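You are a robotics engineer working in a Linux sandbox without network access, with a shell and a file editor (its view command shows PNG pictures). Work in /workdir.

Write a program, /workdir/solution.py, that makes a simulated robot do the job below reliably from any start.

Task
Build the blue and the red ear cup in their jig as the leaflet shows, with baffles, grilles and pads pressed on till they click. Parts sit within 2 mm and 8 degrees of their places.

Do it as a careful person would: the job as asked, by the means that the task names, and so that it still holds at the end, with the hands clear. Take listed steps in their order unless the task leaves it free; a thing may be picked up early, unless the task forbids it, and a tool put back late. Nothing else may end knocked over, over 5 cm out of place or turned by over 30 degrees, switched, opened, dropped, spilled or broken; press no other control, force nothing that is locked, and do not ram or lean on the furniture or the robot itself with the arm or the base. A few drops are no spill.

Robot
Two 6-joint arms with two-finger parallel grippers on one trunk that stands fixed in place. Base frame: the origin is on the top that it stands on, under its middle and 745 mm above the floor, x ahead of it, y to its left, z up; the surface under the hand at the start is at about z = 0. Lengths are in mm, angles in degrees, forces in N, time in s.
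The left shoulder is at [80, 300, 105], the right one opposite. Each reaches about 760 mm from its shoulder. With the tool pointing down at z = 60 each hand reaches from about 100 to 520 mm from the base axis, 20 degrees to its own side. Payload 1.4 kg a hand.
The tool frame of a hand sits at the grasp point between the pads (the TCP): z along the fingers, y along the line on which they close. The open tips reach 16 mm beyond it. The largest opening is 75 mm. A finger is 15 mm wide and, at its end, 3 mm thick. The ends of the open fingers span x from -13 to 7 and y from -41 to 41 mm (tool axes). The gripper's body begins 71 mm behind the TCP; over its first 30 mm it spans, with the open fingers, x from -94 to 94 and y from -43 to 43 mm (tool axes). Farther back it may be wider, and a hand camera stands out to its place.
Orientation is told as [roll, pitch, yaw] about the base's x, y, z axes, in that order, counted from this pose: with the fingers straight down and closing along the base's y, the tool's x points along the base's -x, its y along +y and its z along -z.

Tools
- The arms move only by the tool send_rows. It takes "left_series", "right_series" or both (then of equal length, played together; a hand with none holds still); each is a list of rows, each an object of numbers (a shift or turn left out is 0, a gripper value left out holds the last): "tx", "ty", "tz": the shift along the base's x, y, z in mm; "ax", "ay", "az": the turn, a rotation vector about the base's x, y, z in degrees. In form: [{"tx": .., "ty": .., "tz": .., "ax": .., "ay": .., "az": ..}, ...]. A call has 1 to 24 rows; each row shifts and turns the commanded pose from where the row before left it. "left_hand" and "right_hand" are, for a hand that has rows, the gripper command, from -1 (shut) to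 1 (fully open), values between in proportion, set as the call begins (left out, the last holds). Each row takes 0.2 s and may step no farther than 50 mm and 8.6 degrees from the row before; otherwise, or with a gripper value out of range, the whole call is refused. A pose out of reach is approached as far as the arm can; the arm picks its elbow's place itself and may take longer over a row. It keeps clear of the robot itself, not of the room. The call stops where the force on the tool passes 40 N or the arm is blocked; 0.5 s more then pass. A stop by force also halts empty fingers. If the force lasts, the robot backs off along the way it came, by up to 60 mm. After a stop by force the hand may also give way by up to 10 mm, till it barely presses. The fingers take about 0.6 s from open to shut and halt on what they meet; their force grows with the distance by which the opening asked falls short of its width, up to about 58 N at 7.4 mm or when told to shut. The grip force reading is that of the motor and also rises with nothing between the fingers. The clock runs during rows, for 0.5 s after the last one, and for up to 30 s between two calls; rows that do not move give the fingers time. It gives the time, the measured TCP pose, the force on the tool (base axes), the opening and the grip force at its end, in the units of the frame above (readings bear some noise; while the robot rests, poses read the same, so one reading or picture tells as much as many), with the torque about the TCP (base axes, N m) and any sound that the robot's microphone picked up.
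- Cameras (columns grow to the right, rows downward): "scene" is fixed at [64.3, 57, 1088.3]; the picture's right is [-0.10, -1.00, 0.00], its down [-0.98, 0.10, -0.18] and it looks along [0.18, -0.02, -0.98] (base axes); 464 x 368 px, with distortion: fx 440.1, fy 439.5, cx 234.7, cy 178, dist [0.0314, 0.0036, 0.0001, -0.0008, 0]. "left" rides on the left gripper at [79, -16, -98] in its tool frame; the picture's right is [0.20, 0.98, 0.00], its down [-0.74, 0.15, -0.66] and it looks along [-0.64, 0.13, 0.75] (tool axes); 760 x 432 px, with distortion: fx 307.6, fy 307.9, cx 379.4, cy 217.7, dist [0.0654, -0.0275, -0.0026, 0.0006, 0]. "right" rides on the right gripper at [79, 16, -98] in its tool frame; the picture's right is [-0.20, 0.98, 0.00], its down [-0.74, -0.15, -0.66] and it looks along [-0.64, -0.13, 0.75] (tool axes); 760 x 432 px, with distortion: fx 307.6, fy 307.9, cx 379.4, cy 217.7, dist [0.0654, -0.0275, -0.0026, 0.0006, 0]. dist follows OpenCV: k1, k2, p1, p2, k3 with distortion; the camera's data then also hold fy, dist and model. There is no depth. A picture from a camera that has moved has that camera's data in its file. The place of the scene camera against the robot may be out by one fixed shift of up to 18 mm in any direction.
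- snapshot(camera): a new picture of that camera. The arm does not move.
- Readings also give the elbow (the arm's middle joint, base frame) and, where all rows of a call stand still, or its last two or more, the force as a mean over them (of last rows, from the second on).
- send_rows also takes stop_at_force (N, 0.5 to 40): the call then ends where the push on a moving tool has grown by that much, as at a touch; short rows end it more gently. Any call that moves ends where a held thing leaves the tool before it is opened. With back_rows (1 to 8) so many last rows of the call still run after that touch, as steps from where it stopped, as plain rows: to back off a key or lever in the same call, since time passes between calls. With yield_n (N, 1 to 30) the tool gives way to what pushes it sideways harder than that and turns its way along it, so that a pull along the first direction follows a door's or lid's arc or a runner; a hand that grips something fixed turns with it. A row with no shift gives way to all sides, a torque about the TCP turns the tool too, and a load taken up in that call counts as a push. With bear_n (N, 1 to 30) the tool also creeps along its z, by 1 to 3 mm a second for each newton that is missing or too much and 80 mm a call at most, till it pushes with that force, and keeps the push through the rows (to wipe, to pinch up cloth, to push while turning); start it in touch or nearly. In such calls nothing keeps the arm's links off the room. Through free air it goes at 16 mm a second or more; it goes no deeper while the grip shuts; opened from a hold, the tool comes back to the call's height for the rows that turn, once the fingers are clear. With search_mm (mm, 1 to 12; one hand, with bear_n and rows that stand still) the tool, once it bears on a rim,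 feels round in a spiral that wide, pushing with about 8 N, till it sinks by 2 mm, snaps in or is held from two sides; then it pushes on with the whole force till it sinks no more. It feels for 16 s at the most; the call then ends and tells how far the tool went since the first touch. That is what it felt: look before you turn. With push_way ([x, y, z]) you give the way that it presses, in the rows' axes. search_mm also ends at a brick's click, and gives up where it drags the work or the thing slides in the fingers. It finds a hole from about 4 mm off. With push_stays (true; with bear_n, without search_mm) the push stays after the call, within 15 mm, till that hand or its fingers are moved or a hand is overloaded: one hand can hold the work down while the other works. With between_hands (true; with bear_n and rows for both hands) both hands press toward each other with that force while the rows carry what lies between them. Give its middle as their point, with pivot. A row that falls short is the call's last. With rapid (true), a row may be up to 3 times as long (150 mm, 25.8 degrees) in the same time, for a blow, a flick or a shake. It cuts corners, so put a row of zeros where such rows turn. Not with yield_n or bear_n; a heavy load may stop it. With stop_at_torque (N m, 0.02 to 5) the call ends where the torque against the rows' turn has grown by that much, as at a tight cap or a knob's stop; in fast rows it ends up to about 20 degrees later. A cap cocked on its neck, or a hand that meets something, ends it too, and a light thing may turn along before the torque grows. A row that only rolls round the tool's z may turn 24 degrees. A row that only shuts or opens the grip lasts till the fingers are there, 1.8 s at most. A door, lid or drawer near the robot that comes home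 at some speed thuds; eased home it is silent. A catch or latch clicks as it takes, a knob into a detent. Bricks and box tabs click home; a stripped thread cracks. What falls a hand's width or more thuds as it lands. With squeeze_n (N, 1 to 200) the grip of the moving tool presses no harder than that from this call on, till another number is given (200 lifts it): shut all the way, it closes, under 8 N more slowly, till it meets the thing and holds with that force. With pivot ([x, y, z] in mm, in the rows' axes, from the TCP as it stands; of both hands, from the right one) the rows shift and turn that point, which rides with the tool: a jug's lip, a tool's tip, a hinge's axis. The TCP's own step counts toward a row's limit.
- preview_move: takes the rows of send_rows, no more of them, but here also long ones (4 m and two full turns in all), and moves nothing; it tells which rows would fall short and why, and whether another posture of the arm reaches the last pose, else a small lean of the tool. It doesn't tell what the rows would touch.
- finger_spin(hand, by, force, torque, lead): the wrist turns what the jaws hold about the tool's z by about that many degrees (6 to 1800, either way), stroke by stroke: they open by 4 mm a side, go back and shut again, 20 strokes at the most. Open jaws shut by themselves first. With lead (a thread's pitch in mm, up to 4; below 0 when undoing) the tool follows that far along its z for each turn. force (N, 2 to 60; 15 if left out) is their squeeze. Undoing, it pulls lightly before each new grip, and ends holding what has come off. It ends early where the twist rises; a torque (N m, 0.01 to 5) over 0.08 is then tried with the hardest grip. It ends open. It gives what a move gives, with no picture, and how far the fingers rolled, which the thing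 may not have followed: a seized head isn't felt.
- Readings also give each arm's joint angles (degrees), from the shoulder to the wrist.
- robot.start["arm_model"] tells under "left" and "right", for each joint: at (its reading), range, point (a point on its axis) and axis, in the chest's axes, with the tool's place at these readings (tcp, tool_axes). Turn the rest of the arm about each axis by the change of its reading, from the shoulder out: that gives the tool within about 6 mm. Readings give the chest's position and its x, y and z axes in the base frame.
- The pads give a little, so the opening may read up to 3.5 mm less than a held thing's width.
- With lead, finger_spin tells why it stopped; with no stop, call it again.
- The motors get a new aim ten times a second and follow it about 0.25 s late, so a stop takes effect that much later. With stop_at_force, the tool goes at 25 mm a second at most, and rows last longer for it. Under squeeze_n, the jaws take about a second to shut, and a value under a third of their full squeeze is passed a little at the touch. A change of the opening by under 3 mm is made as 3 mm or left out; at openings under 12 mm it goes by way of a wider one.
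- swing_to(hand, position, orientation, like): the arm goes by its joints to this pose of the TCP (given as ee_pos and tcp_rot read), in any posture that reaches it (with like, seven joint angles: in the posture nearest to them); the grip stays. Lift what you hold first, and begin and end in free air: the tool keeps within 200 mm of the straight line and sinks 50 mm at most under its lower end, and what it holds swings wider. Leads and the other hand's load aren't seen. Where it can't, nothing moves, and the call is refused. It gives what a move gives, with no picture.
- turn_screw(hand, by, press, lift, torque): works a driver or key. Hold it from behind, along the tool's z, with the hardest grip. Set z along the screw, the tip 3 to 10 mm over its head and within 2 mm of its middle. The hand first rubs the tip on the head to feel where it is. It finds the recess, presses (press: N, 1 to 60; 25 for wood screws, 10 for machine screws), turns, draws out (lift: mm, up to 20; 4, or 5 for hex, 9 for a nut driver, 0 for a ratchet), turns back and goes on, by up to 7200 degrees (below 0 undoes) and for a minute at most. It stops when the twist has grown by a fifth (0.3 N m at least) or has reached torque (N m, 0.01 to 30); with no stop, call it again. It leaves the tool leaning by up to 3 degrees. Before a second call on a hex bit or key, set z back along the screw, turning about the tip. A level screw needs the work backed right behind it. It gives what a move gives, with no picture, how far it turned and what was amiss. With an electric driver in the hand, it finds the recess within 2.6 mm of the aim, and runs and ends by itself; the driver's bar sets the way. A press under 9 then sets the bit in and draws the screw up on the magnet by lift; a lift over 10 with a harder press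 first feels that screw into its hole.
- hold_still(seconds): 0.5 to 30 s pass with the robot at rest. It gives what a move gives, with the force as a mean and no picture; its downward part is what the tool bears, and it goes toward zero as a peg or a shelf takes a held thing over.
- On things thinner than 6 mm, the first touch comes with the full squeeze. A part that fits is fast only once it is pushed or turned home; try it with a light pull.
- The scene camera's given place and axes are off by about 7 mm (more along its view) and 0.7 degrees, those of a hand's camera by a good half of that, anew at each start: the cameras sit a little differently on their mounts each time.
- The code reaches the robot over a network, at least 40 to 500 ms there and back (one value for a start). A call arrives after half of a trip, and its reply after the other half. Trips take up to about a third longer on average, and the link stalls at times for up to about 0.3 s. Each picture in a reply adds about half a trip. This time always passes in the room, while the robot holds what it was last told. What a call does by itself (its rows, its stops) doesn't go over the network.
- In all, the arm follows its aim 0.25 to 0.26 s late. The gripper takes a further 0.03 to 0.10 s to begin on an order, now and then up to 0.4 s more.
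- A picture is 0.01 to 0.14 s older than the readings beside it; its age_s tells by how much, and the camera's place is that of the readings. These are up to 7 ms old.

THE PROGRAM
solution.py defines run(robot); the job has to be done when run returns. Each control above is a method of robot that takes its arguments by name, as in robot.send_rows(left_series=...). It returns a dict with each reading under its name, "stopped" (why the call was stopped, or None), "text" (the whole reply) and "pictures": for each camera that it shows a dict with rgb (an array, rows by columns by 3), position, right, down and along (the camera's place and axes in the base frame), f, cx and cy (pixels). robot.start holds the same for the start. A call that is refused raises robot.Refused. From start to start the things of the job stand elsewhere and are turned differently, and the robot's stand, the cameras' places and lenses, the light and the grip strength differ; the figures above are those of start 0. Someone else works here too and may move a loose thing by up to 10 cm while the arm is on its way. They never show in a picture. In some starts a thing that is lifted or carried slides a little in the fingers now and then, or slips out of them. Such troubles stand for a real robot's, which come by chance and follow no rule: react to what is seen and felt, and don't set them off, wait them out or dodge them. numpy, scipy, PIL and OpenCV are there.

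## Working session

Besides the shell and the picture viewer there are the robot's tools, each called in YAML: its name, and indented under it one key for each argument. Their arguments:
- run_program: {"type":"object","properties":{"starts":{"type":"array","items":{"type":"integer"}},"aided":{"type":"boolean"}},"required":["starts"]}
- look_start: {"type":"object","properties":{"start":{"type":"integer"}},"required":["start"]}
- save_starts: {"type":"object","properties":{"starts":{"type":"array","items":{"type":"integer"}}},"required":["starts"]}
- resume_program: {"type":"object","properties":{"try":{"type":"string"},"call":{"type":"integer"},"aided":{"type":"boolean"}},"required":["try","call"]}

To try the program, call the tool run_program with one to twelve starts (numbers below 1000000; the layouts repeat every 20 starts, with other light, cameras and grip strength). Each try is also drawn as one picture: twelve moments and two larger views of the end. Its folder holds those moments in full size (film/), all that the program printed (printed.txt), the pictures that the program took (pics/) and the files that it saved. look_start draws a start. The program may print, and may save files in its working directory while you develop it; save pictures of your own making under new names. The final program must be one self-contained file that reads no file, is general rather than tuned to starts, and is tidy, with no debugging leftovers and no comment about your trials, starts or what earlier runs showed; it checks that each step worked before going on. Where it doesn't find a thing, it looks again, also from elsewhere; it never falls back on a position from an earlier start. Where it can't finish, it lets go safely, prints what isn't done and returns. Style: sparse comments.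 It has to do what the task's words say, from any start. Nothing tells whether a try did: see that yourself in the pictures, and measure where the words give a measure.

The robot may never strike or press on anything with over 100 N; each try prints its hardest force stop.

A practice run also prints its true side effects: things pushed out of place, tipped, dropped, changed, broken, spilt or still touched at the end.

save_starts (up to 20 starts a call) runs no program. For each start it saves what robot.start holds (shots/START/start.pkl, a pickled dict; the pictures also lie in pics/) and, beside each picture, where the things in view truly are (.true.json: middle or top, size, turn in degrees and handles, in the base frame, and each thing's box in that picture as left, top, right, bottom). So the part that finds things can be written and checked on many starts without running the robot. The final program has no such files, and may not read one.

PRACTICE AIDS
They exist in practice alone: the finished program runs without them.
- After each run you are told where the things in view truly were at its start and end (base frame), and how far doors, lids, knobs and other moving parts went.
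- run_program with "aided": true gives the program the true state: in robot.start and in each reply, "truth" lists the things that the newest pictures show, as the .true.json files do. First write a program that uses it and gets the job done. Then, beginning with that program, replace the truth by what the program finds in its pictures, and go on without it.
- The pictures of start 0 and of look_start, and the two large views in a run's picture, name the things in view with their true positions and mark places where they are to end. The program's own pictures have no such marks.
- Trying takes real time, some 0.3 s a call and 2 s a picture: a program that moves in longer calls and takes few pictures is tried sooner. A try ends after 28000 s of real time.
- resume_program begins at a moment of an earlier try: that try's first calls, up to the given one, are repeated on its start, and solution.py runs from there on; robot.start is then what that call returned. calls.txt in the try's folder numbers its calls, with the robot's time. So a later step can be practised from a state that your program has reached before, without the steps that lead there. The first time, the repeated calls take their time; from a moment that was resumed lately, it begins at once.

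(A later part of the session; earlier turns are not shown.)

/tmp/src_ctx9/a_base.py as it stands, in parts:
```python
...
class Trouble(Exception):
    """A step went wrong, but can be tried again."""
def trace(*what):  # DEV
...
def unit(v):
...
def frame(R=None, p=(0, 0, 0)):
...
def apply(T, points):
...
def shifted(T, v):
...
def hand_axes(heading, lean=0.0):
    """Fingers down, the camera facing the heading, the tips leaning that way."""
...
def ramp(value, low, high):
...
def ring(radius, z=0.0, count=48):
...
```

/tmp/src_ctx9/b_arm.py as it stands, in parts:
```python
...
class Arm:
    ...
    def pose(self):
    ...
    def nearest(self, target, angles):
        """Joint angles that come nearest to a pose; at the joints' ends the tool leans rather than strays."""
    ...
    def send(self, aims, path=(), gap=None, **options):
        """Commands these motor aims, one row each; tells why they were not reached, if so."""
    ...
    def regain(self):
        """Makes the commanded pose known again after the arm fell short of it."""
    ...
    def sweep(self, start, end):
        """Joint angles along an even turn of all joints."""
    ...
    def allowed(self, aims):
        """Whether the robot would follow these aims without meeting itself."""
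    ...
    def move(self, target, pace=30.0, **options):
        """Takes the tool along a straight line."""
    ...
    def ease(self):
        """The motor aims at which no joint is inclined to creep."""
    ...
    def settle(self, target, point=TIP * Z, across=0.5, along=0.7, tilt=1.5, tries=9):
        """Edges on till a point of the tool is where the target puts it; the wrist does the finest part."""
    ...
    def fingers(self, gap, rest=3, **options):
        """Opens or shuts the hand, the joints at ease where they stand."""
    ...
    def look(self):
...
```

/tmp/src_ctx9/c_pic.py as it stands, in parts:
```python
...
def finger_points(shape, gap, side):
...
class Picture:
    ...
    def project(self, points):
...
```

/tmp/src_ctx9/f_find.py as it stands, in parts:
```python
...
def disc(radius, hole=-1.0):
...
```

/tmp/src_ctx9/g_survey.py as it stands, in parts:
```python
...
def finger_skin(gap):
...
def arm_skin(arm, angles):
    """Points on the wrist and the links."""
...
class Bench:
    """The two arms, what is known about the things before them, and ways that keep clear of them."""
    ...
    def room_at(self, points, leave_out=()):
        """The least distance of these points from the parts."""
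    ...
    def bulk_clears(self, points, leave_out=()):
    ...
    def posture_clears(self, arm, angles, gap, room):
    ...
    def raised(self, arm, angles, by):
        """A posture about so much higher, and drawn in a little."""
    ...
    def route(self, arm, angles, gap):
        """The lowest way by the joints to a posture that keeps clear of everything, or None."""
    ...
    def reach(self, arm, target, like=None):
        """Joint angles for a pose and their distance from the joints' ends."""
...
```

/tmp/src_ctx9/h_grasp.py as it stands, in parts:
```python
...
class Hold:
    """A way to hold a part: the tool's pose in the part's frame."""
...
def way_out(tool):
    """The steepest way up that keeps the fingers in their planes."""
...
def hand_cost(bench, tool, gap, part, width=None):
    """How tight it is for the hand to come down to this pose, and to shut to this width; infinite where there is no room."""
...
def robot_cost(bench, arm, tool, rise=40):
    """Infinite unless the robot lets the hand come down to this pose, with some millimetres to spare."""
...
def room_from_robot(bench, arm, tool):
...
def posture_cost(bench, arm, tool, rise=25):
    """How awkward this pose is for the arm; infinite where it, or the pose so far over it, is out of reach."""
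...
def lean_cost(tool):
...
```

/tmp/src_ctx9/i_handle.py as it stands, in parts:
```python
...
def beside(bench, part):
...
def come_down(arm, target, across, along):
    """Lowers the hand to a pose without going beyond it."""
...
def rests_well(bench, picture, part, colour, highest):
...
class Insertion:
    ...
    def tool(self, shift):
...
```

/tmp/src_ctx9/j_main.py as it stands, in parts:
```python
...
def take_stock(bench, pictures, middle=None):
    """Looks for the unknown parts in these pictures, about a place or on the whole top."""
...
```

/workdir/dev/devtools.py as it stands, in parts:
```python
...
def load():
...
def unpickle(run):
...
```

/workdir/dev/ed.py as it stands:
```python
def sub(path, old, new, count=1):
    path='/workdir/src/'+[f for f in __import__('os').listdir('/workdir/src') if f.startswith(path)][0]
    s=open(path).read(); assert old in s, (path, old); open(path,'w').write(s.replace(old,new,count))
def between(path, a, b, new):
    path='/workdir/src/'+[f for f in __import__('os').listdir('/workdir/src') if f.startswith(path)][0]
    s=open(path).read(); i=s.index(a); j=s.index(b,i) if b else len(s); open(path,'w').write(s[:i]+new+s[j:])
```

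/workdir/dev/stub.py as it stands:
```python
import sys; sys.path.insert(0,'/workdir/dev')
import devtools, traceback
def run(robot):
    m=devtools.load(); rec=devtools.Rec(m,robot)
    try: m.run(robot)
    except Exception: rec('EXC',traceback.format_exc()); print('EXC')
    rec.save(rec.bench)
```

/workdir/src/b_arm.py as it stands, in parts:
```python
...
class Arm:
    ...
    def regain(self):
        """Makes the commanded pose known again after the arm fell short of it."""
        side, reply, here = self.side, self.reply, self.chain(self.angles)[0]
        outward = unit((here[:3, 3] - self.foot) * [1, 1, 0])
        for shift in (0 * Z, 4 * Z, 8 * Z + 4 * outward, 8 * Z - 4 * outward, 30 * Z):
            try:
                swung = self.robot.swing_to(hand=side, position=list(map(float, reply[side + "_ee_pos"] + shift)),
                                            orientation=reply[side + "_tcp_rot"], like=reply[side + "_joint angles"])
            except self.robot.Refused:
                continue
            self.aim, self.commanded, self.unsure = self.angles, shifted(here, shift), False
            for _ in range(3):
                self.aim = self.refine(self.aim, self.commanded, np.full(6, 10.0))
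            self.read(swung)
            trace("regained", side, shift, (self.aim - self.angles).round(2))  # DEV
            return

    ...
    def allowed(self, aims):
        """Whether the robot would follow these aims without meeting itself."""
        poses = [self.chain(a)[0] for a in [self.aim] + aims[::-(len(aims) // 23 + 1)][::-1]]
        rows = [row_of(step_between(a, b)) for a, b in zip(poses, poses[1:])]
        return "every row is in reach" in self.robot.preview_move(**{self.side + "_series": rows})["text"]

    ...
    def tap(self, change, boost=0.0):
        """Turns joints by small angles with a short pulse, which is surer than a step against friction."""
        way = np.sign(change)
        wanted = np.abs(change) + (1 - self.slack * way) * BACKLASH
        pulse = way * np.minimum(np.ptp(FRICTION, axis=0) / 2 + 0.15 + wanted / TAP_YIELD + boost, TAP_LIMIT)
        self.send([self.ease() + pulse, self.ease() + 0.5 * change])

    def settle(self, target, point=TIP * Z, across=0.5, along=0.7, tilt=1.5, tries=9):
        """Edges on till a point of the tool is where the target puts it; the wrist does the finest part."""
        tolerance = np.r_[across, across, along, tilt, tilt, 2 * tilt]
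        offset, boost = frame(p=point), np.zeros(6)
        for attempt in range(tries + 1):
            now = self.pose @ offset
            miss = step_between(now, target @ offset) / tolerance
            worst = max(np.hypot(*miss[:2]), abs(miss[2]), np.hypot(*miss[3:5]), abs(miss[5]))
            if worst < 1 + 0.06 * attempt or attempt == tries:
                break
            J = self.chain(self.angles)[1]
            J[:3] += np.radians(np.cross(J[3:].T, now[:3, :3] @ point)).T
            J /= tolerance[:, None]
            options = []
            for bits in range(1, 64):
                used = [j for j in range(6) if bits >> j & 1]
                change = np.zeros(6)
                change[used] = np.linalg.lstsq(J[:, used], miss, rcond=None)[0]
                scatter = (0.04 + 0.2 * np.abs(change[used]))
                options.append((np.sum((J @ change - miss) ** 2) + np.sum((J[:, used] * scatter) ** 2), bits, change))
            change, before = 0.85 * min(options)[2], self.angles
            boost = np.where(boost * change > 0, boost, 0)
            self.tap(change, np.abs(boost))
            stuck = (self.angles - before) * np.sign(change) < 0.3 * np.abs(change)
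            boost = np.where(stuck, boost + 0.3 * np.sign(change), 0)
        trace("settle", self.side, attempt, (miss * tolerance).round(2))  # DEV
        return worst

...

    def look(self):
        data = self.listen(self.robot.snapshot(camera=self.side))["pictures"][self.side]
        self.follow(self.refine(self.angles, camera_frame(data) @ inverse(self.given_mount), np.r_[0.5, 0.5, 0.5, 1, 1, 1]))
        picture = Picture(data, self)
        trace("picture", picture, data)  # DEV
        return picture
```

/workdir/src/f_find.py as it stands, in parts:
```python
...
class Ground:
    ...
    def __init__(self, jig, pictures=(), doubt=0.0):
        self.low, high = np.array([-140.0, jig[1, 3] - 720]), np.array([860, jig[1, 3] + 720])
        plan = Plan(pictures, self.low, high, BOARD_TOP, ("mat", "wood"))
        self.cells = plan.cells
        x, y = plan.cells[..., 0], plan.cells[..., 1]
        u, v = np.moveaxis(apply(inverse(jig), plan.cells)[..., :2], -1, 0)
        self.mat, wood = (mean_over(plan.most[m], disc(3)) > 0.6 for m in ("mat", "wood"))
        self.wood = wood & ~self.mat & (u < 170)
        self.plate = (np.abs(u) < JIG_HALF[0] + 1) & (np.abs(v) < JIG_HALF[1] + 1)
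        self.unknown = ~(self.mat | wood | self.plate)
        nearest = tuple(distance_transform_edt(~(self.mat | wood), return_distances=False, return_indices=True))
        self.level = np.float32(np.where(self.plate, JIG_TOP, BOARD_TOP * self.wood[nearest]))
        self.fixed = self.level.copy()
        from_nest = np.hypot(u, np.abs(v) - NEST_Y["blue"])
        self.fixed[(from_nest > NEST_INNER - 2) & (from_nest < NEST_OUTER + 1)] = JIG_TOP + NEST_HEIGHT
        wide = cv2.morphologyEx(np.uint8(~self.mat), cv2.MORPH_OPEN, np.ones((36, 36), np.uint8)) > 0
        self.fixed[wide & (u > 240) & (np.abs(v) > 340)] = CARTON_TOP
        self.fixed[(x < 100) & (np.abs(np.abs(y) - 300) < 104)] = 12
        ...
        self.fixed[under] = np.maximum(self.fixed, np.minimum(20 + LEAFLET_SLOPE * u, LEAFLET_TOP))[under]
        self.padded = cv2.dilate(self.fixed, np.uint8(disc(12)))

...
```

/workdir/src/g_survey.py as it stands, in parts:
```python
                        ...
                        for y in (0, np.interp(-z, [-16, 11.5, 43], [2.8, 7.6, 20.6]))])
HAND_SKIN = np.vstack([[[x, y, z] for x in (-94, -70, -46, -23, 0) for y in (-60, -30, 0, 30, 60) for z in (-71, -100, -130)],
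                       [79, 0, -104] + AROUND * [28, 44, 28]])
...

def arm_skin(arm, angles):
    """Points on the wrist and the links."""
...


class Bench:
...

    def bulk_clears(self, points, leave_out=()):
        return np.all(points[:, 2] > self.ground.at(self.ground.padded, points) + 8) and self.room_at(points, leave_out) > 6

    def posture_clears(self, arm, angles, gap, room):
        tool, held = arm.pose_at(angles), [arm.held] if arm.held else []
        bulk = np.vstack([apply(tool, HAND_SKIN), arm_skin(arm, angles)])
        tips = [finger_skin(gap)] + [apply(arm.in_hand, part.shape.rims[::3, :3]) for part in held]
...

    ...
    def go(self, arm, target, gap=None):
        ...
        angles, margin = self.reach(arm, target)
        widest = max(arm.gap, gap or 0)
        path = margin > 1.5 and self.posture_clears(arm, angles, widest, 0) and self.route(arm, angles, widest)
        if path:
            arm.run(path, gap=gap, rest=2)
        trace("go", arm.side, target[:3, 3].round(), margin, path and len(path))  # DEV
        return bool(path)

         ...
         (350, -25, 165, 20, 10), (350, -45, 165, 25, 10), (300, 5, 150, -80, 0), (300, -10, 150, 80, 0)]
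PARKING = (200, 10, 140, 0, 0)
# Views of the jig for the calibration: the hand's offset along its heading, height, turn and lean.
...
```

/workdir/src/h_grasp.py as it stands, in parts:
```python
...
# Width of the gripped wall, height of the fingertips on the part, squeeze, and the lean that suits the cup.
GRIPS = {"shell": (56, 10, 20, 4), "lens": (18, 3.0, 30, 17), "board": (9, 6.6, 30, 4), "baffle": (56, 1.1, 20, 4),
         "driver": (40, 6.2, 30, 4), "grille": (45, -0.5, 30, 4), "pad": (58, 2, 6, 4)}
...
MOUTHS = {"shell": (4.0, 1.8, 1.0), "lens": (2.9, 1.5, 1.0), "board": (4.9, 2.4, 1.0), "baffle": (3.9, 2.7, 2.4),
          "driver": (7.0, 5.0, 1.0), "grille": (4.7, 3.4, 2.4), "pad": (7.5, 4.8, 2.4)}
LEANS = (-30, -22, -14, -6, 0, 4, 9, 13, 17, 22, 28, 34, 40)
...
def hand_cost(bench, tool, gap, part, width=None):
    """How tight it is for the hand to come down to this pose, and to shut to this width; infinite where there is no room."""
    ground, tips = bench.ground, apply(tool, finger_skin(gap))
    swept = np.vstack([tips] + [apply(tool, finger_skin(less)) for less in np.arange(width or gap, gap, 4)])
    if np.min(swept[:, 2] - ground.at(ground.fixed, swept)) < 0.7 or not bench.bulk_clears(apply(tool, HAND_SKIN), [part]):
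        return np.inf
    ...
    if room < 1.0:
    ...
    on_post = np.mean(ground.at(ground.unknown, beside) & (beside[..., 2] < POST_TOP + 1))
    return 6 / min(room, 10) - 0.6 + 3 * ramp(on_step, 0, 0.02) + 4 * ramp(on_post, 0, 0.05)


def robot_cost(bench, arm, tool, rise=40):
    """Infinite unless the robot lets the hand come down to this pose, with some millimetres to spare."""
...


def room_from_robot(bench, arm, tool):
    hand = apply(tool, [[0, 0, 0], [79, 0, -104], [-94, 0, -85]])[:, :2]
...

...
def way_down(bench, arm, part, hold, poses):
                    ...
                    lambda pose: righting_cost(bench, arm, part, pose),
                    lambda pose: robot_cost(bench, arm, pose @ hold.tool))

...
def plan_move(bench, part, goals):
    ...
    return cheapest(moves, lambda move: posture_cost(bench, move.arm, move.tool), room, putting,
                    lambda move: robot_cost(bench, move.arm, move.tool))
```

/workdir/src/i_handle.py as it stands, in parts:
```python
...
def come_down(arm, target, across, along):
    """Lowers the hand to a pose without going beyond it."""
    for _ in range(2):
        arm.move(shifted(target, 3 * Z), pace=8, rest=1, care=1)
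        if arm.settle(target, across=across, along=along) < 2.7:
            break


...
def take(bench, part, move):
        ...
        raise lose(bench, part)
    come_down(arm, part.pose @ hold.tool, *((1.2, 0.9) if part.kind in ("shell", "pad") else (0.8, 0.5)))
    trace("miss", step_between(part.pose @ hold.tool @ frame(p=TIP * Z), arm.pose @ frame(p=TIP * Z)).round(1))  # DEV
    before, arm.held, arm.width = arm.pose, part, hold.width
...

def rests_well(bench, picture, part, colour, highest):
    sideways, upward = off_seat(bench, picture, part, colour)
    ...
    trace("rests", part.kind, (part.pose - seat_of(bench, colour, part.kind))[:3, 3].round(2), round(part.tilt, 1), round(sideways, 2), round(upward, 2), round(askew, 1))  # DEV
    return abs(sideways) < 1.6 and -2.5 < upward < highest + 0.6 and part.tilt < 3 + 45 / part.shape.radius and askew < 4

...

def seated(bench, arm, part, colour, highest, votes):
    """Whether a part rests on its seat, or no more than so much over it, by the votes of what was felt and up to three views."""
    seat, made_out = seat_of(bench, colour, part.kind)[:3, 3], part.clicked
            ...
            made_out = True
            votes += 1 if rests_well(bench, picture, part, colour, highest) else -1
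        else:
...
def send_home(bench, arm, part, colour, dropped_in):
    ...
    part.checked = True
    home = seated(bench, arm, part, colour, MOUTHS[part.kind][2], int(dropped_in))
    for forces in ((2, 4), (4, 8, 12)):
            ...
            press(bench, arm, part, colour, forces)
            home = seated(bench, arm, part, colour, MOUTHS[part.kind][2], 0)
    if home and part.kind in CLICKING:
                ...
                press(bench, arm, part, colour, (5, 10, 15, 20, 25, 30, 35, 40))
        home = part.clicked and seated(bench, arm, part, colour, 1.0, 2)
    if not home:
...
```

View /tmp/v.png

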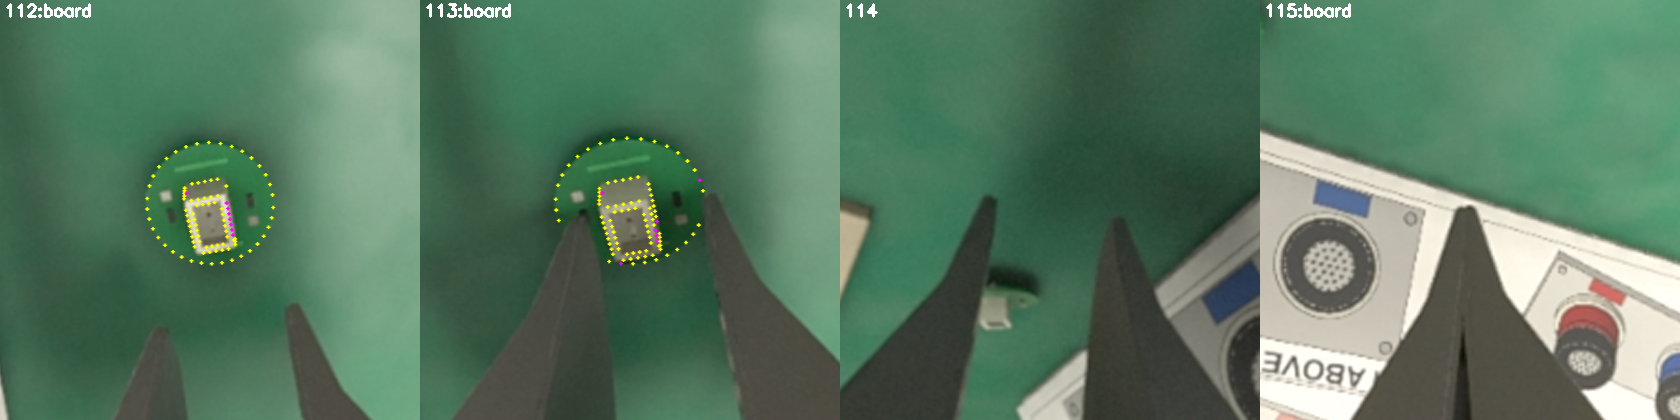

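```bash
cd /workdir; cat src/e_parts.py
```

```text
# ---------------------------------------------------------------- the parts

MATERIALS = [None, "tint", "white", "green", "gold", "black", "grey", "mirror", "pale"]


def likeness(material, colour):
    """How well white-balanced colours suit a material, from 0 to 1."""
    total = colour.sum(-1) + 15
    r, g, b = np.moveaxis(colour, -1, 0) / total
    if material == "light":
        return np.log(total + 15)
    if material == "mirror":
        return np.full(total.shape, 0.7)
    if material == "blue":
        return ramp(b - r, 0.08, 0.22) * ramp(b - g, 0.0, 0.08)
    if material == "red":
        return ramp(r - g, 0.15, 0.3)
    if material == "gold":
        return ramp(g - b, 0.08, 0.14) * ramp(r - g, -0.02, 0.02) * ramp(g - r, -0.25, -0.18)
    if material == "green":
        return ramp(g - r, 0.08, 0.16) * ramp(g - b, 0.135, 0.19)
    if material == "mat":
        return ramp(g - r, 0.05, 0.1) * ramp(g - b, 0.02, 0.06)
    if material == "wood":
        return ramp(g - b, 0.03, 0.05) * (r > g) * (r - g < 0.07) * (g - b < 0.11) * ramp(total, 170, 230)
    if material == "snow":
        return likeness("white", colour) * (1 - likeness("wood", colour))
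    neutral = 1 - ramp(np.ptp([r, g, b], axis=0), 0.07, 0.17)
    if material == "pale":
        return np.maximum(neutral * ramp(total, -60, 220), 0.7 * ramp(np.maximum(r, b) - g, 0.02, 0.06))
    if material == "black":
        return neutral * (1 - ramp(total, 170, 300))
    return neutral * (1 if material == "shaded" else ramp(total, 110, 220))


class Shape:
    """A turned part. Its profile runs round the solid part, outward along the bottom: (r, z, material, sharp)."""

    CELL = 0.1

    def __init__(self, profile, block=None):
        self.corners = np.array([p[:2] for p in profile], float)
        self.radius, self.height = self.corners[:, 0].max(), max(self.corners[:, 1].max(), block[2][1] if block else 0)
        self.faces = np.roll(self.corners, -1, 0) - self.corners
        self.normals = unit(self.faces[:, ::-1] * [1, -1])
        self.block = block
        cells = np.stack(np.meshgrid(np.arange(0, self.radius + 1, self.CELL), np.arange(-1, self.height + 1, self.CELL)), -1)
        offsets = cells[:, :, None] - self.corners
        along = np.clip(np.sum(offsets * self.faces, -1) / np.sum(self.faces ** 2, -1), 0, 1)
        nearest = np.argmin(np.linalg.norm(offsets - along[..., None] * self.faces, axis=-1), -1)
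        solid = np.zeros(cells.shape[:2], np.uint8)
        cv2.fillPoly(solid, [np.int32((self.corners + [0, 1]) / self.CELL)], 1)
        self.section = solid * np.uint8([MATERIALS.index(p[2]) for p in profile])[nearest]
        self.distances = self.CELL * cv2.distanceTransform(np.pad(1 - solid, ((120, 120), (0, 120)), constant_values=1), cv2.DIST_L2, 5)
        rims = []
        for i, (r, z, _, sharp) in enumerate(profile):
            if r > 0 and sharp >= 0:
                out = ring(1, 0, int(np.clip(2.4 * r, 20, 60)))
                sides = [out * n[0] + Z * n[1] for n in self.normals[[i - 1, i]]]
                rims.append(np.c_[out * r + Z * z, np.cross(Z, out), *sides, np.full(len(out), sharp)])
        if block:
            rims += list(self.block_rims())
        self.rims = np.vstack(rims)

    def block_rims(self):
        long, short, (low, high), wall = self.block
        for inset, way in ((0, 1), (wall, -1)):
            corners = np.array([[1, 1, 0], [-1, 1, 0], [-1, -1, 0], [1, -1, 0], [1, 1, 0]]) * [long - inset, short - inset, 0]
            for a, b in zip(corners, corners[1:]):
                out = np.cross(unit(b - a), Z)
                edges = [(a + high * Z, b + high * Z, Z, way * out, 1)]
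                if way > 0:
                    edges += [(a + low * Z, b + low * Z, Z, out, 1), (b + low * Z, b + high * Z, out, unit(b - a), 0)]
                for first, last, one, other, sharp in edges:
                    points, ways = spread([first, last], [int(np.linalg.norm(last - first) / 1.6)], 0.1)
                    yield np.c_[points, ways, np.tile(np.r_[one, other, sharp], (len(points), 1))]

    def material_at(self, points):
        x, y, z = np.moveaxis(points, -1, 0)
        rows, columns = self.section.shape
        found = self.section[np.clip((z + 1) / self.CELL + 0.5, 0, rows - 1).astype(int),
                             np.minimum(np.hypot(x, y) / self.CELL + 0.5, columns - 1).astype(int)]
        if self.block:
            long, short, (low, high), _ = self.block
            found[(np.abs(x) < long) & (np.abs(y) < short) & (z > low) & (z < high)] = MATERIALS.index("white")
        return found

    def distance(self, points):
        """How far points lie from the part, up to about 12 mm."""
        x, y, z = np.moveaxis(points, -1, 0)
        rows, columns = self.distances.shape
        found = self.distances[np.clip((z + 13) / self.CELL + 0.5, 0, rows - 1).astype(int),
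                               np.minimum(np.hypot(x, y) / self.CELL + 0.5, columns - 1).astype(int)]
        if self.block:
            long, short, (low, high), _ = self.block
            found = np.minimum(found, np.linalg.norm(np.maximum(
                np.abs(points - Z * (low + high) / 2) - [long, short, (high - low) / 2], 0), axis=-1))
        return found

    def cast(self, eye, points):
        """The material that rays from the eye through these points meet, and how far before the points."""
        rays = unit(points - eye)
        size = np.hypot(self.radius, self.height / 2)
        lengths = (rays @ (Z * self.height / 2 - eye))[:, None] + np.arange(-size, size, 0.6)
        met = self.material_at(np.float32(eye) + np.float32(rays)[:, None] * np.float32(lengths)[..., None])
        first = np.arange(len(rays)), np.argmax(met > 0, 1)
        return met[first], np.where(met[first] > 0, np.linalg.norm(points - eye, axis=1) - lengths[first], -np.inf)

    def edges(self, eye):
        """Points and directions of the edges seen from the eye, with the material on either side."""
        points, ways, one, other, sharp = np.split(self.rims, [3, 6, 9, 12], 1)
        facing = [np.sum((eye - points) * n, 1) > 0 for n in (one, other)]
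        chosen = (facing[0] != facing[1]) | (facing[0] & (sharp[:, 0] > 0))
        points, ways = [points[chosen]], [ways[chosen]]
        for corner, face, (out, up) in zip(self.corners, self.faces, self.normals):
            cosine = (out * corner[0] - up * (eye[2] - corner[1])) / (out * np.hypot(*eye[:2]) + 1e-9)
            if abs(cosine) < 1 and out > 0.2:
                count = int(np.linalg.norm(face) / 1.5)
                for side in (1, -1):
                    R = turn(Z * np.degrees(np.arctan2(eye[1], eye[0]) + side * np.arccos(cosine)))[:, ::2]
                    points.append((corner + (np.arange(count)[:, None] + 0.5) / max(count, 1) * face) @ R.T)
                    ways.append(np.tile(R @ unit(face), (count, 1)))
        points, ways = np.vstack(points), np.vstack(ways)
        across = unit(np.cross(ways, points - eye))
        materials, before = self.cast(eye, np.vstack([points - 0.4 * across, points + 0.4 * across]))
        seen = before.reshape(2, -1).max(0) < 5
        return points[seen], across[seen], materials.reshape(2, -1).T[seen]


def profile_of(material, *corners):
    return [(c[0], c[1], c[3] if len(c) > 3 else material, c[2] if len(c) > 2 else 0) for c in corners]


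SHAPES = {
    "shell": Shape(profile_of("tint", (6.25, 0), (23.3, 0, 1), (26.3, 4.9), (27.4, 7.6), (28, 17), (28, 24.2, 1), (25.2, 24.2, 1),
                              (25.2, 16), (24.4, 8), (22.1, 2.5), (6.25, 2.5))),
    "lens": Shape(profile_of("white", (0, 0), (4.9, 0, 1), (5.8, 1), (5.8, 3), (9.1, 3, 1, "pale"), (9.1, 11, 1), (3.7, 11, 1),
                             (2.8, 10.1, 1), (2.8, 5), (0, 5))),
    "board": Shape(profile_of("green", (0, 0, 0, "white"), (1.5, 0, 0, "white"), (2.5, 1.2, 0, "white"), (2.5, 4.9, -1), (15, 4.9),
                              (15, 6), (0, 6)), block=(6.7, 4.7, (6.0, 14.0), 1.4)),
    "baffle": Shape(profile_of("tint", (10.4, 0), (23.8, 0), (25, 1), (25, 3.9, -1), (28, 3.9), (28, 8), (10.4, 8, 1))),
    "driver": Shape(profile_of("black", (0, 0), (10, 0), (10, 7, -1), (20, 7), (20, 11.5), (18.3, 12.1, 1, "gold"), (0, 12.1))),
    "grille": Shape(profile_of("grey", (20.9, 0, 0, "mirror"), (22.5, 0, 0, "mirror"), (22.5, 6.8, 1), (21.9, 7.5), (0, 7.5), (0, 6.3), (20.9, 6.3, -1))),
    "pad": Shape(profile_of("black", (22.5, 0), (28.2, 0), (29, 3.8), (29, 10), (28.1, 12.2), (26.1, 14.8), (21.8, 17), (18.7, 15.7),
                            (15.7, 12.4), (15.4, 8.2), (22.5, 7.5, -1))),
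}
CLOSED_CUP = Shape(profile_of("tint", (0, 0), (23.3, 0), (26.3, 4.9), (27.4, 7.6), (28, 17), (28, 28.3, 1), (10.4, 28.3, 1), (10.4, 20), (0, 20)))


class Part:
    def __init__(self, kind, colour, pose):
        self.kind, self.colour, self.pose, self.shape = kind, colour, pose, SHAPES[kind]
        self.agreement, self.cup = 0.0, None
        self.clicked = self.checked = self.sought = False
        self.shunts = 0

    @property
    def middle(self):
        return apply(self.pose, Z * self.shape.height / 2)

    @property
    def lowest(self):
        return apply(self.pose, self.shape.rims[:, :3])[:, 2].min()

    @property
    def tilt(self):
        return angle_between(self.pose[:3, 2], Z)

    def suits(self, materials, colours):
        fits = np.ones(colours.shape[:-1], np.float32)
        for code in np.unique(materials[materials > 0]):
            name = self.colour if MATERIALS[code] == "tint" else MATERIALS[code]
            seen = colours[materials == code]
            at_least = 0.6 * likeness("shaded", seen) if name in ("white", "grey") else 0.3 * (self.kind in ("driver", "shell"))
            fits[materials == code] = at_least + (1 - at_least) * likeness(name, seen)
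        return fits

    def hides(self, picture, points):
        to_part = inverse(self.pose)
        return self.shape.cast(apply(to_part, picture.pose[:3, 3]), apply(to_part, points))[1] > 1

    def match(self, picture, pose, reach, others=()):
        """Finds the part's edges in a picture: points, pixels per mm of their shift, misses in pixels, quality."""
        points, across, materials = self.shape.edges(apply(inverse(pose), picture.pose[:3, 3]))
        world, across = apply(pose, points), across @ pose[:3, :3].T
        pixels = picture.project(world)
        shown = picture.shows(pixels)
        for other in others:
            shown[shown] = ~other.hides(picture, world[shown])
        if shown.sum() < 8:
            return np.zeros((0, 8))
        points, world, across, materials, pixels = (a[shown] for a in (points, world, across, materials, pixels))
        ways = unit(picture.project(world + 0.1 * np.cross(across, unit(world - picture.pose[:3, 3]))) - pixels)
        shift = (picture.project(world + 0.1 * across) - pixels) * 10
        normals = ways[:, ::-1] * [-1, 1]
        scale = np.sum(normals * shift, 1)
        normals *= np.sign(scale)[:, None]
        steps, colour, change = picture.across_edges(pixels, normals, reach, self.kind == "grille")
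        trust = 1
        for side, way in ((0, 1), (1, -1)):
            beside, own = np.roll(colour, 3 * way, 1), materials[:, side]
            unlike = 1 - 0.7 * self.suits(materials[:, 1 - side], beside)
            trust = trust * (0.03 + np.where(own[:, None] > 0, self.suits(own, beside), unlike))
        strength = np.linalg.norm(change, axis=-1) / np.sqrt(colour.sum(-1) + 60)
        offset, strength = best_edges(steps, strength, trust)
        return np.c_[points, across * np.abs(scale)[:, None] @ pose[:3, :3], -offset, ramp(strength, 0.08, 0.4)]

    def fit(self, pictures, reaches, leeway, others=(), slack=1.0):
        """Fits the pose to the edges in these pictures, each of which may be out by about the slack."""
        guess, count = self.pose, len(pictures)
        stiffness = np.diag(1 / np.r_[leeway, [slack] * 3 * count] ** 2)
        self.shifts = np.zeros((count, 3))
        for reach in reaches:
            rows, edges = [], []
            for i, picture in enumerate(pictures):
                found = self.match(picture, shifted(self.pose, self.shifts[i]), max(reach * picture.scale_at(self.middle), 1.6), others)
                slopes = found[:, 3:6] @ self.pose[:3, :3].T
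                levers = apply(self.pose, found[:, :3]) - self.middle
                rows.append(np.c_[slopes, np.radians(np.cross(levers, slopes)), np.kron(np.eye(count)[i], slopes)])
                edges.append(found[:, 6:])
            J, (miss, quality) = np.vstack(rows), np.vstack(edges).T
            if len(miss) < 20:
                self.agreement = 0.0
                return self
            scale = np.maximum(reach / 2.5 * np.linalg.norm(J[:, :3], axis=1), 0.6)
            centre = frame(p=Z * self.shape.height / 2)
            away = np.r_[step_between(guess @ centre, self.pose @ centre), self.shifts.ravel()]
            change = np.zeros(len(away))
            for _ in range(4):
                weight = quality / (1 + ((miss + J @ change) / scale) ** 2) ** 2 / (2 * scale) ** 2
                information = J.T @ (J * weight[:, None]) + stiffness
                change = -np.linalg.solve(information, J.T @ (weight * miss) + stiffness @ away)
            self.pose = nudged(self.pose @ centre, change[:6]) @ inverse(centre)
            self.shifts += change[6:].reshape(-1, 3)
        self.agreement = np.mean(quality * (np.abs(miss + J @ change) < 0.9))
        return self
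```

```bash
cd /workdir; cat > dev/t15.py <<'E'
"""why no plan"""
import sys; sys.path.insert(0,'/workdir/dev')
import devtools as D, numpy as np, time, collections
np.set_printoptions(precision=1,suppress=True,linewidth=220)
m=D.load(); d=D.unpickle('030_start78'); b=d['bench']
m.Arm.allowed=lambda s,a:True
s=[s for s in d['sights'] if s[1]=='board'][-1]
b.parts=[p for p in b.parts if p.cup or p.kind!='board']
m.take_stock(b,d['pics'][-3:],np.array([441,-99,7.]))
p=b.parts[-1]; print(p.kind,p.middle,p.tilt,p.pose[:3,:3])
print([(q.kind,q.middle) for q in m.beside(b,p)])
for arm in b.arms:
  for az in (0,90,180,270):
    out=[]
    for lean in m.LEANS:
        h=m.Hold('board',az,lean); tool=p.pose@h.tool
        tips=m.apply(tool,m.finger_skin(h.width+9)); g=b.ground
        r='L' if m.lean_cost(tool)==np.inf else 'B' if not b.bulk_clears(m.apply(tool,m.HAND_SKIN),[p]) else 'P' if m.posture_cost(b,arm,tool)==np.inf else 'T' if np.min(tips[:,2]-g.at(g.fixed,tips))<.7 else 'H' if m.hand_cost(b,tool,h.width+9,p,h.width)==np.inf else '.'
        out.append(r)
    print(arm.side,az,round(np.degrees(np.arctan2(-tool[0,1],tool[1,1]))),''.join(out))
E
python dev/t15.py
```

```text
board [441.1 -99.1   9. ] 20.10303373070706 [[-0.4 -0.9  0.2]
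 [ 0.8 -0.5 -0.3]
 [ 0.3  0.1  0.9]]
[]
left 0 119 BBBBBBBBBBLLL
left 90 -153 BBBBBBBBBBBBL
left 180 -61 LLBBBBBBBBBBB
left 270 27 BBBBBBBBBBBBB
right 0 119 BBBBBBBBBBLLL
right 90 -153 BBBBBBBBBBBBL
right 180 -61 LLBBBBBBBBBBB
right 270 27 BBBBBBBBBBBBB
```

```bash
cd /workdir; cat > solution.py <<'E'
import sys; sys.path.insert(0,'/workdir/dev')
import devtools, numpy as np, pickle, cv2
def run(robot):
    m=devtools.load(); b=m.Bench(robot); L,R=b.arms
    def to(arm,T,gap=None):
        a,mg=b.reach(arm,T); print(mg); arm.run(arm.sweep(arm.angles,a),rest=3,gap=gap)
    for a in b.arms: a.move(m.shifted(a.pose,[-130,0,35]))
    to(L,m.frame(m.hand_axes(-80,45),(230,170,150)))
    for i,(h,g) in enumerate(((0,75),(90,75),(90,0),(45,75),(135,30))):
        to(R,m.frame(m.hand_axes(h,0),(250,-90,110)),g)
        p=L.look(); im=p.raw.copy(); k=2; im=cv2.resize(im,None,fx=k,fy=k,interpolation=cv2.INTER_CUBIC); im=((im/255.)**.6*255).astype(np.uint8)
        for pts,c in ((m.apply(R.pose,m.HAND_SKIN),(255,255,0)),(m.apply(R.pose,m.finger_skin(g)),(255,0,255))):
            for q in p.project(pts): cv2.circle(im,tuple(np.int32(q*k)),2,c,-1)
        c=np.int32(p.project(m.apply(R.pose,[0,0,-70]))*k); x=np.clip(c[0]-300,0,900); y=np.clip(c[1]-300,0,260)
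        cv2.imwrite(f'hand{i}.png',im[y:y+560,x:x+600,::-1])
E
```

```text
(no output)
```

run_program:
  starts: [0]

```text
start 0: the program ran to its end; ended at 25 s after 13 calls; force stops 0; side effects: none; picture: runs/035_start0/film.png
truly, at the start (base frame, mm): cup shell middle [413.0, 142.0, 18.0], turned -28.0 degrees; lamp lens middle [306.0, -36.0, 13.0], turned -8.0 degrees; round lamp board middle [463.0, 285.0, 7.0], turned 18.0 degrees; speaker driver middle [220.0, 249.0, 6.0], turned 97.0 degrees; cup shell middle [524.0, -395.0, 12.0], turned 29.0 degrees; lamp lens middle [448.0, -256.0, 8.0], turned 19.0 degrees; round lamp board middle [423.0, -203.0, 13.0], turned -57.0 degrees; speaker driver middle [431.0, -46.0, 6.0], turned -120.0 degrees; baffle ring middle [399.0, 310.0, 18.0], turned -90.0 degrees; speaker grille middle [328.0, 250.0, 11.0], turned -102.0 degrees; ear pad middle [445.0, 28.0, 8.0], turned -92.0 degrees; baffle ring middle [399.0, -380.0, 18.0], turned -90.0 degrees; speaker grille middle [373.0, -276.0, 10.0], turned -75.0 degrees; ear pad middle [420.0, -128.0, 8.0], turned 64.0 degrees; small pad carton middle [657.0, 445.0, 50.0], turned -92.0 degrees; small driver carton middle [657.0, -505.0, 50.0], turned -95.0 degrees
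truly, at the end (base frame, mm): cup shell middle [413.0, 142.0, 18.0], turned -28.0 degrees; lamp lens middle [306.0, -36.0, 13.0], turned -8.0 degrees; round lamp board middle [463.0, 285.0, 7.0], turned 18.0 degrees; speaker driver middle [220.0, 249.0, 6.0], turned 97.0 degrees; cup shell middle [524.0, -395.0, 12.0], turned 29.0 degrees; lamp lens middle [448.0, -256.0, 8.0], turned 19.0 degrees; round lamp board middle [423.0, -203.0, 13.0], turned -57.0 degrees; speaker driver middle [431.0, -46.0, 6.0], turned -120.0 degrees; baffle ring middle [399.0, 310.0, 18.0], turned -90.0 degrees; speaker grille middle [328.0, 250.0, 11.0], turned -102.0 degrees; ear pad middle [445.0, 28.0, 8.0], turned -92.0 degrees; baffle ring middle [399.0, -380.0, 18.0], turned -90.0 degrees; speaker grille middle [373.0, -276.0, 10.0], turned -75.0 degrees; ear pad middle [420.0, -128.0, 8.0], turned 64.0 degrees; leaflet middle [620.0, -7.0, 133.0], turned -88.0 degrees
27.63577617902896
15.208805258284244
15.09561168503295
15.09561168503295
14.655981209007294
15.88175941305596
```

```bash
cd /workdir; cp dev/stub.py solution.py; python -c "
import cv2,numpy as np
I=[cv2.imread(f'runs/035_start0/hand{i}.png') for i in range(5)]; I.append(I[0]*0)
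cv2.imwrite('/tmp/v.png',np.vstack([np.hstack(I[:3]),np.hstack(I[3:])]))"
```

```text
(no output)
```

View /tmp/v.png

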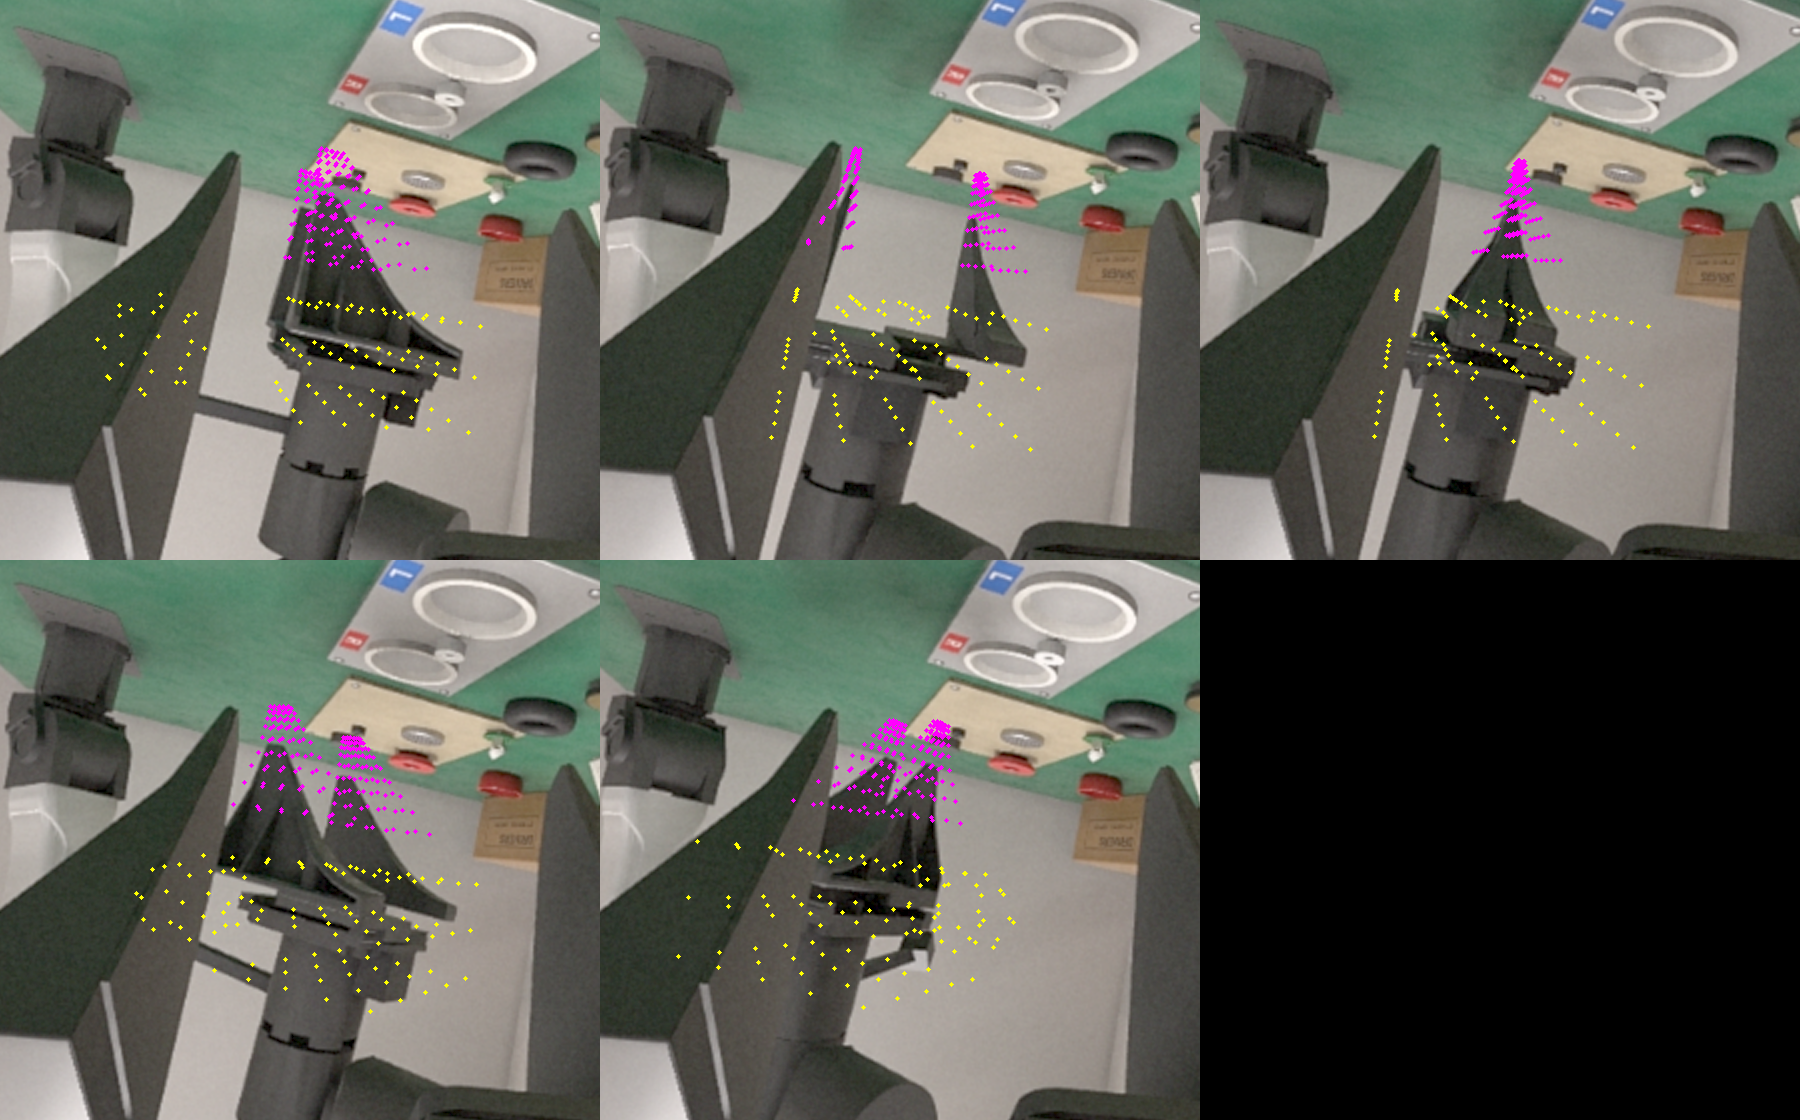

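```bash
cd /workdir; cat > /tmp/e.py <<'E'
from ed import *
between('g','HAND_SKIN =','def arm_skin','''HAND_SKIN = np.vstack([[[x, y, z] for x in (-94, -70, -46, -23, 0) for y in (-44, -22, 0, 22, 44) for z in (-71, -100)],
                       ring(44, -130, 12) - 44 * X, [79, 0, -104] + AROUND * [28, 44, 28]])


def finger_skin(gap):
    return np.vstack([finger_points(FINGER_SKIN, gap, side) for side in (1, -1)])


def hand_skin(gap):
    return np.vstack([HAND_SKIN, [[x, side * (gap / 2 + 27), -72] for x in (-94, -70, -46, -23, 4) for side in (1, -1)]])


''')
sub('g','bulk = np.vstack([apply(tool, HAND_SKIN), arm_skin(arm, angles)])','bulk = np.vstack([apply(tool, hand_skin(gap)), arm_skin(arm, angles)])')
sub('g','''    def bulk_clears(self, points, leave_out=()):
        return np.all(points[:, 2] > self.ground.at(self.ground.padded, points) + 8) and self.room_at(points, leave_out) > 6
''','''    def bulk_clears(self, points, leave_out=(), narrowly=False):
        heights = self.ground.at(self.ground.snug if narrowly else self.ground.padded, points)
        return np.all(points[:, 2] > heights + 8) and self.room_at(points, leave_out) > 6
''')
sub('f','self.padded = cv2.dilate(self.fixed, np.uint8(disc(12)))','self.snug, self.padded = (cv2.dilate(self.fixed, np.uint8(disc(margin))) for margin in (4, 12))')
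sub('h','''    ground, tips = bench.ground, apply(tool, finger_skin(gap))
''','''    ground, tips, body = bench.ground, apply(tool, finger_skin(gap)), apply(tool, hand_skin(gap))
''')
sub('h','or not bench.bulk_clears(apply(tool, HAND_SKIN), [part]):','or not bench.bulk_clears(body, [part], True):')
sub('h','''    return 6 / min(room, 10) - 0.6 + 3 * ramp(on_step, 0, 0.02) + 4 * ramp(on_post, 0, 0.05)''',
'''    return 6 / min(room, 10) - 0.6 + 3 * ramp(on_step, 0, 0.02) + 4 * ramp(on_post, 0, 0.05) + 5 * (not bench.bulk_clears(body, [part]))''')
# previews with the fingers as wide as they will be
sub('b','''    def look(self):''','''    def widen(self, gap):
        if not self.held and self.gap < gap - 3:
            self.fingers(gap, rest=4)

    def look(self):''')
sub('b','''        """Whether the robot would follow these aims without meeting itself."""''','''        """Whether the robot would follow these aims without meeting itself, its fingers as open as they are."""''')
sub('g','''        widest = max(arm.gap, gap or 0)
        path = margin > 1.5 and self.posture_clears(arm, angles, widest, 0) and self.route(arm, angles, widest)
        if path:
            arm.run(path, gap=gap, rest=2)
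''','''        widest, path = max(arm.gap, gap or 0), None
        if margin > 1.5 and self.posture_clears(arm, angles, widest, 0):
            arm.widen(widest)
            path = self.route(arm, angles, widest)
        if path:
            arm.run(path, gap=gap, rest=2)
''')
sub('g','PARKING = (200, 10, 140, 0, 0)','PARKING = (210, 35, 140, 0, 0)')
between('h','def robot_cost','def room_from_robot','''def robot_cost(bench, arm, tool, gap=0.0):
    """Infinite unless the robot lets the hand come down to this pose, with some millimetres to spare."""
    if room_from_robot(bench, arm, tool) > 160:
        return 0.0
    arm.widen(gap)
    angles, inward = bench.reach(arm, tool)[0], unit((arm.foot - tool[:3, 3]) * [1, 1, 0])
    above = bench.raised(arm, angles, 100)
    for spare, cost in ((3, np.inf), (9, 3.0)):
        aims = [arm.angles + t * (above - arm.angles) for t in (0.25, 0.5, 0.75, 1)]
        for up in np.linspace(40, 0, 4):
            over = arm.nearest(shifted(tool, way_out(tool) * up + spare * inward), angles)
            aims += [over + [side, 0, 0, 0, 0, 0] + arm.lead[k] * [0, 1, 1, 1, 0, 0] for side, k in ((1, 0), (1, 1), (-1, 1), (-1, 0))]
        if not arm.allowed(aims):
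            return cost
    return 0.0


''')
sub('h','lambda pose: robot_cost(bench, arm, pose @ hold.tool))','lambda pose: robot_cost(bench, arm, pose @ hold.tool, hold.width + LET_GO))')
sub('h','lambda move: robot_cost(bench, move.arm, move.tool))','lambda move: robot_cost(bench, move.arm, move.tool, move.opening))')
sub('h','"board": (9, 6.6, 30, 4)','"board": (9, 7.8, 30, 4)')
sub('h','"pad": (7.5, 4.8, 2.4)}','"pad": (7.5, 4.8, 4.6)}')
sub('i','seated(bench, arm, part, colour, 1.0, 2)','seated(bench, arm, part, colour, 2)')
sub('i','home = seated(bench, arm, part, colour, MOUTHS[part.kind][2], int(dropped_in))','home = seated(bench, arm, part, colour, int(dropped_in))')
sub('i','home = seated(bench, arm, part, colour, MOUTHS[part.kind][2], 0)','home = seated(bench, arm, part, colour, 0)')
sub('i','''def seated(bench, arm, part, colour, highest, votes):
    """Whether a part rests on its seat, or no more than so much over it, by the votes of what was felt and up to three views."""''',
'''def seated(bench, arm, part, colour, votes):
    """Whether a part rests on its seat, by the votes of what was felt and of up to three views."""''')
sub('i','rests_well(bench, picture, part, colour, highest) else','rests_well(bench, picture, part, colour) else')
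sub('i','def rests_well(bench, picture, part, colour, highest):','def rests_well(bench, picture, part, colour):')
sub('i','-2.5 < upward < highest + 0.6','-2.5 < upward < MOUTHS[part.kind][2] + 0.6')
# taps
sub('b','''        self.send([self.ease() + pulse, self.ease() + 0.5 * change])''','''        return self.send([self.ease() + pulse, self.ease() + 0.5 * change])''')
sub('b','''            self.tap(change, np.abs(boost))
''','''            if self.tap(change, np.abs(boost)):
                break
''')
sub('b','''        trace("settle", self.side''','''        if attempt == tries:
            self.regain()
        trace("settle", self.side''')
sub('b','''        """Makes the commanded pose known again after the arm fell short of it."""''','''        """Makes the commanded pose known again; the robot changes it where the arm falls short."""''')
sub('i','''    """Lowers the hand to a pose without going beyond it."""
    for _ in range(2):
        arm.move(shifted(target, 3 * Z), pace=8, rest=1, care=1)
        if arm.settle(target, across=across, along=along) < 2.7:
            break
''','''    """Lowers the hand to a pose without going beyond it; False if it does not get there."""
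    for _ in range(2):
        arm.move(shifted(target, 3 * Z), pace=8, rest=1, care=1)
        worst = arm.settle(target, across=across, along=along)
        if worst < 2.7:
            break
    return worst < 5
''')
sub('i','''    come_down(arm, part.pose @ hold.tool, *((1.2, 0.9) if part.kind in ("shell", "pad") else (0.8, 0.5)))
''','''    if not come_down(arm, part.pose @ hold.tool, *((1.2, 0.9) if part.kind in ("shell", "pad") else (0.8, 0.5))):
        raise Trouble("the fingers do not get down to a " + part.kind)
''')
E
PYTHONPATH=dev python /tmp/e.py; sed -i 's/m.HAND_SKIN),\[p\])/m.hand_skin(h.width+9)),[p],True)/; s/^s=\[s for s in d.*/b.ground=m.Ground(b.jig,b.pictures)/' dev/t15.py; python dev/t15.py
```

```text
board [441.1 -99.1   9. ] 20.10303373070706 [[-0.4 -0.9  0.2]
 [ 0.8 -0.5 -0.3]
 [ 0.3  0.1  0.9]]
[]
left 0 119 PBBBBBBBBBLLL
left 90 -153 PBBBBBBBBBBBL
left 180 -61 LLBBBBBBBBBBB
left 270 27 BBBBBBBBBBBBP
right 0 119 .BBBBBBBBBLLL
right 90 -153 PBBBBBBBBBBBL
right 180 -61 LLBBBBBBBBBBB
right 270 27 BBBBBBBBBBBB.
```

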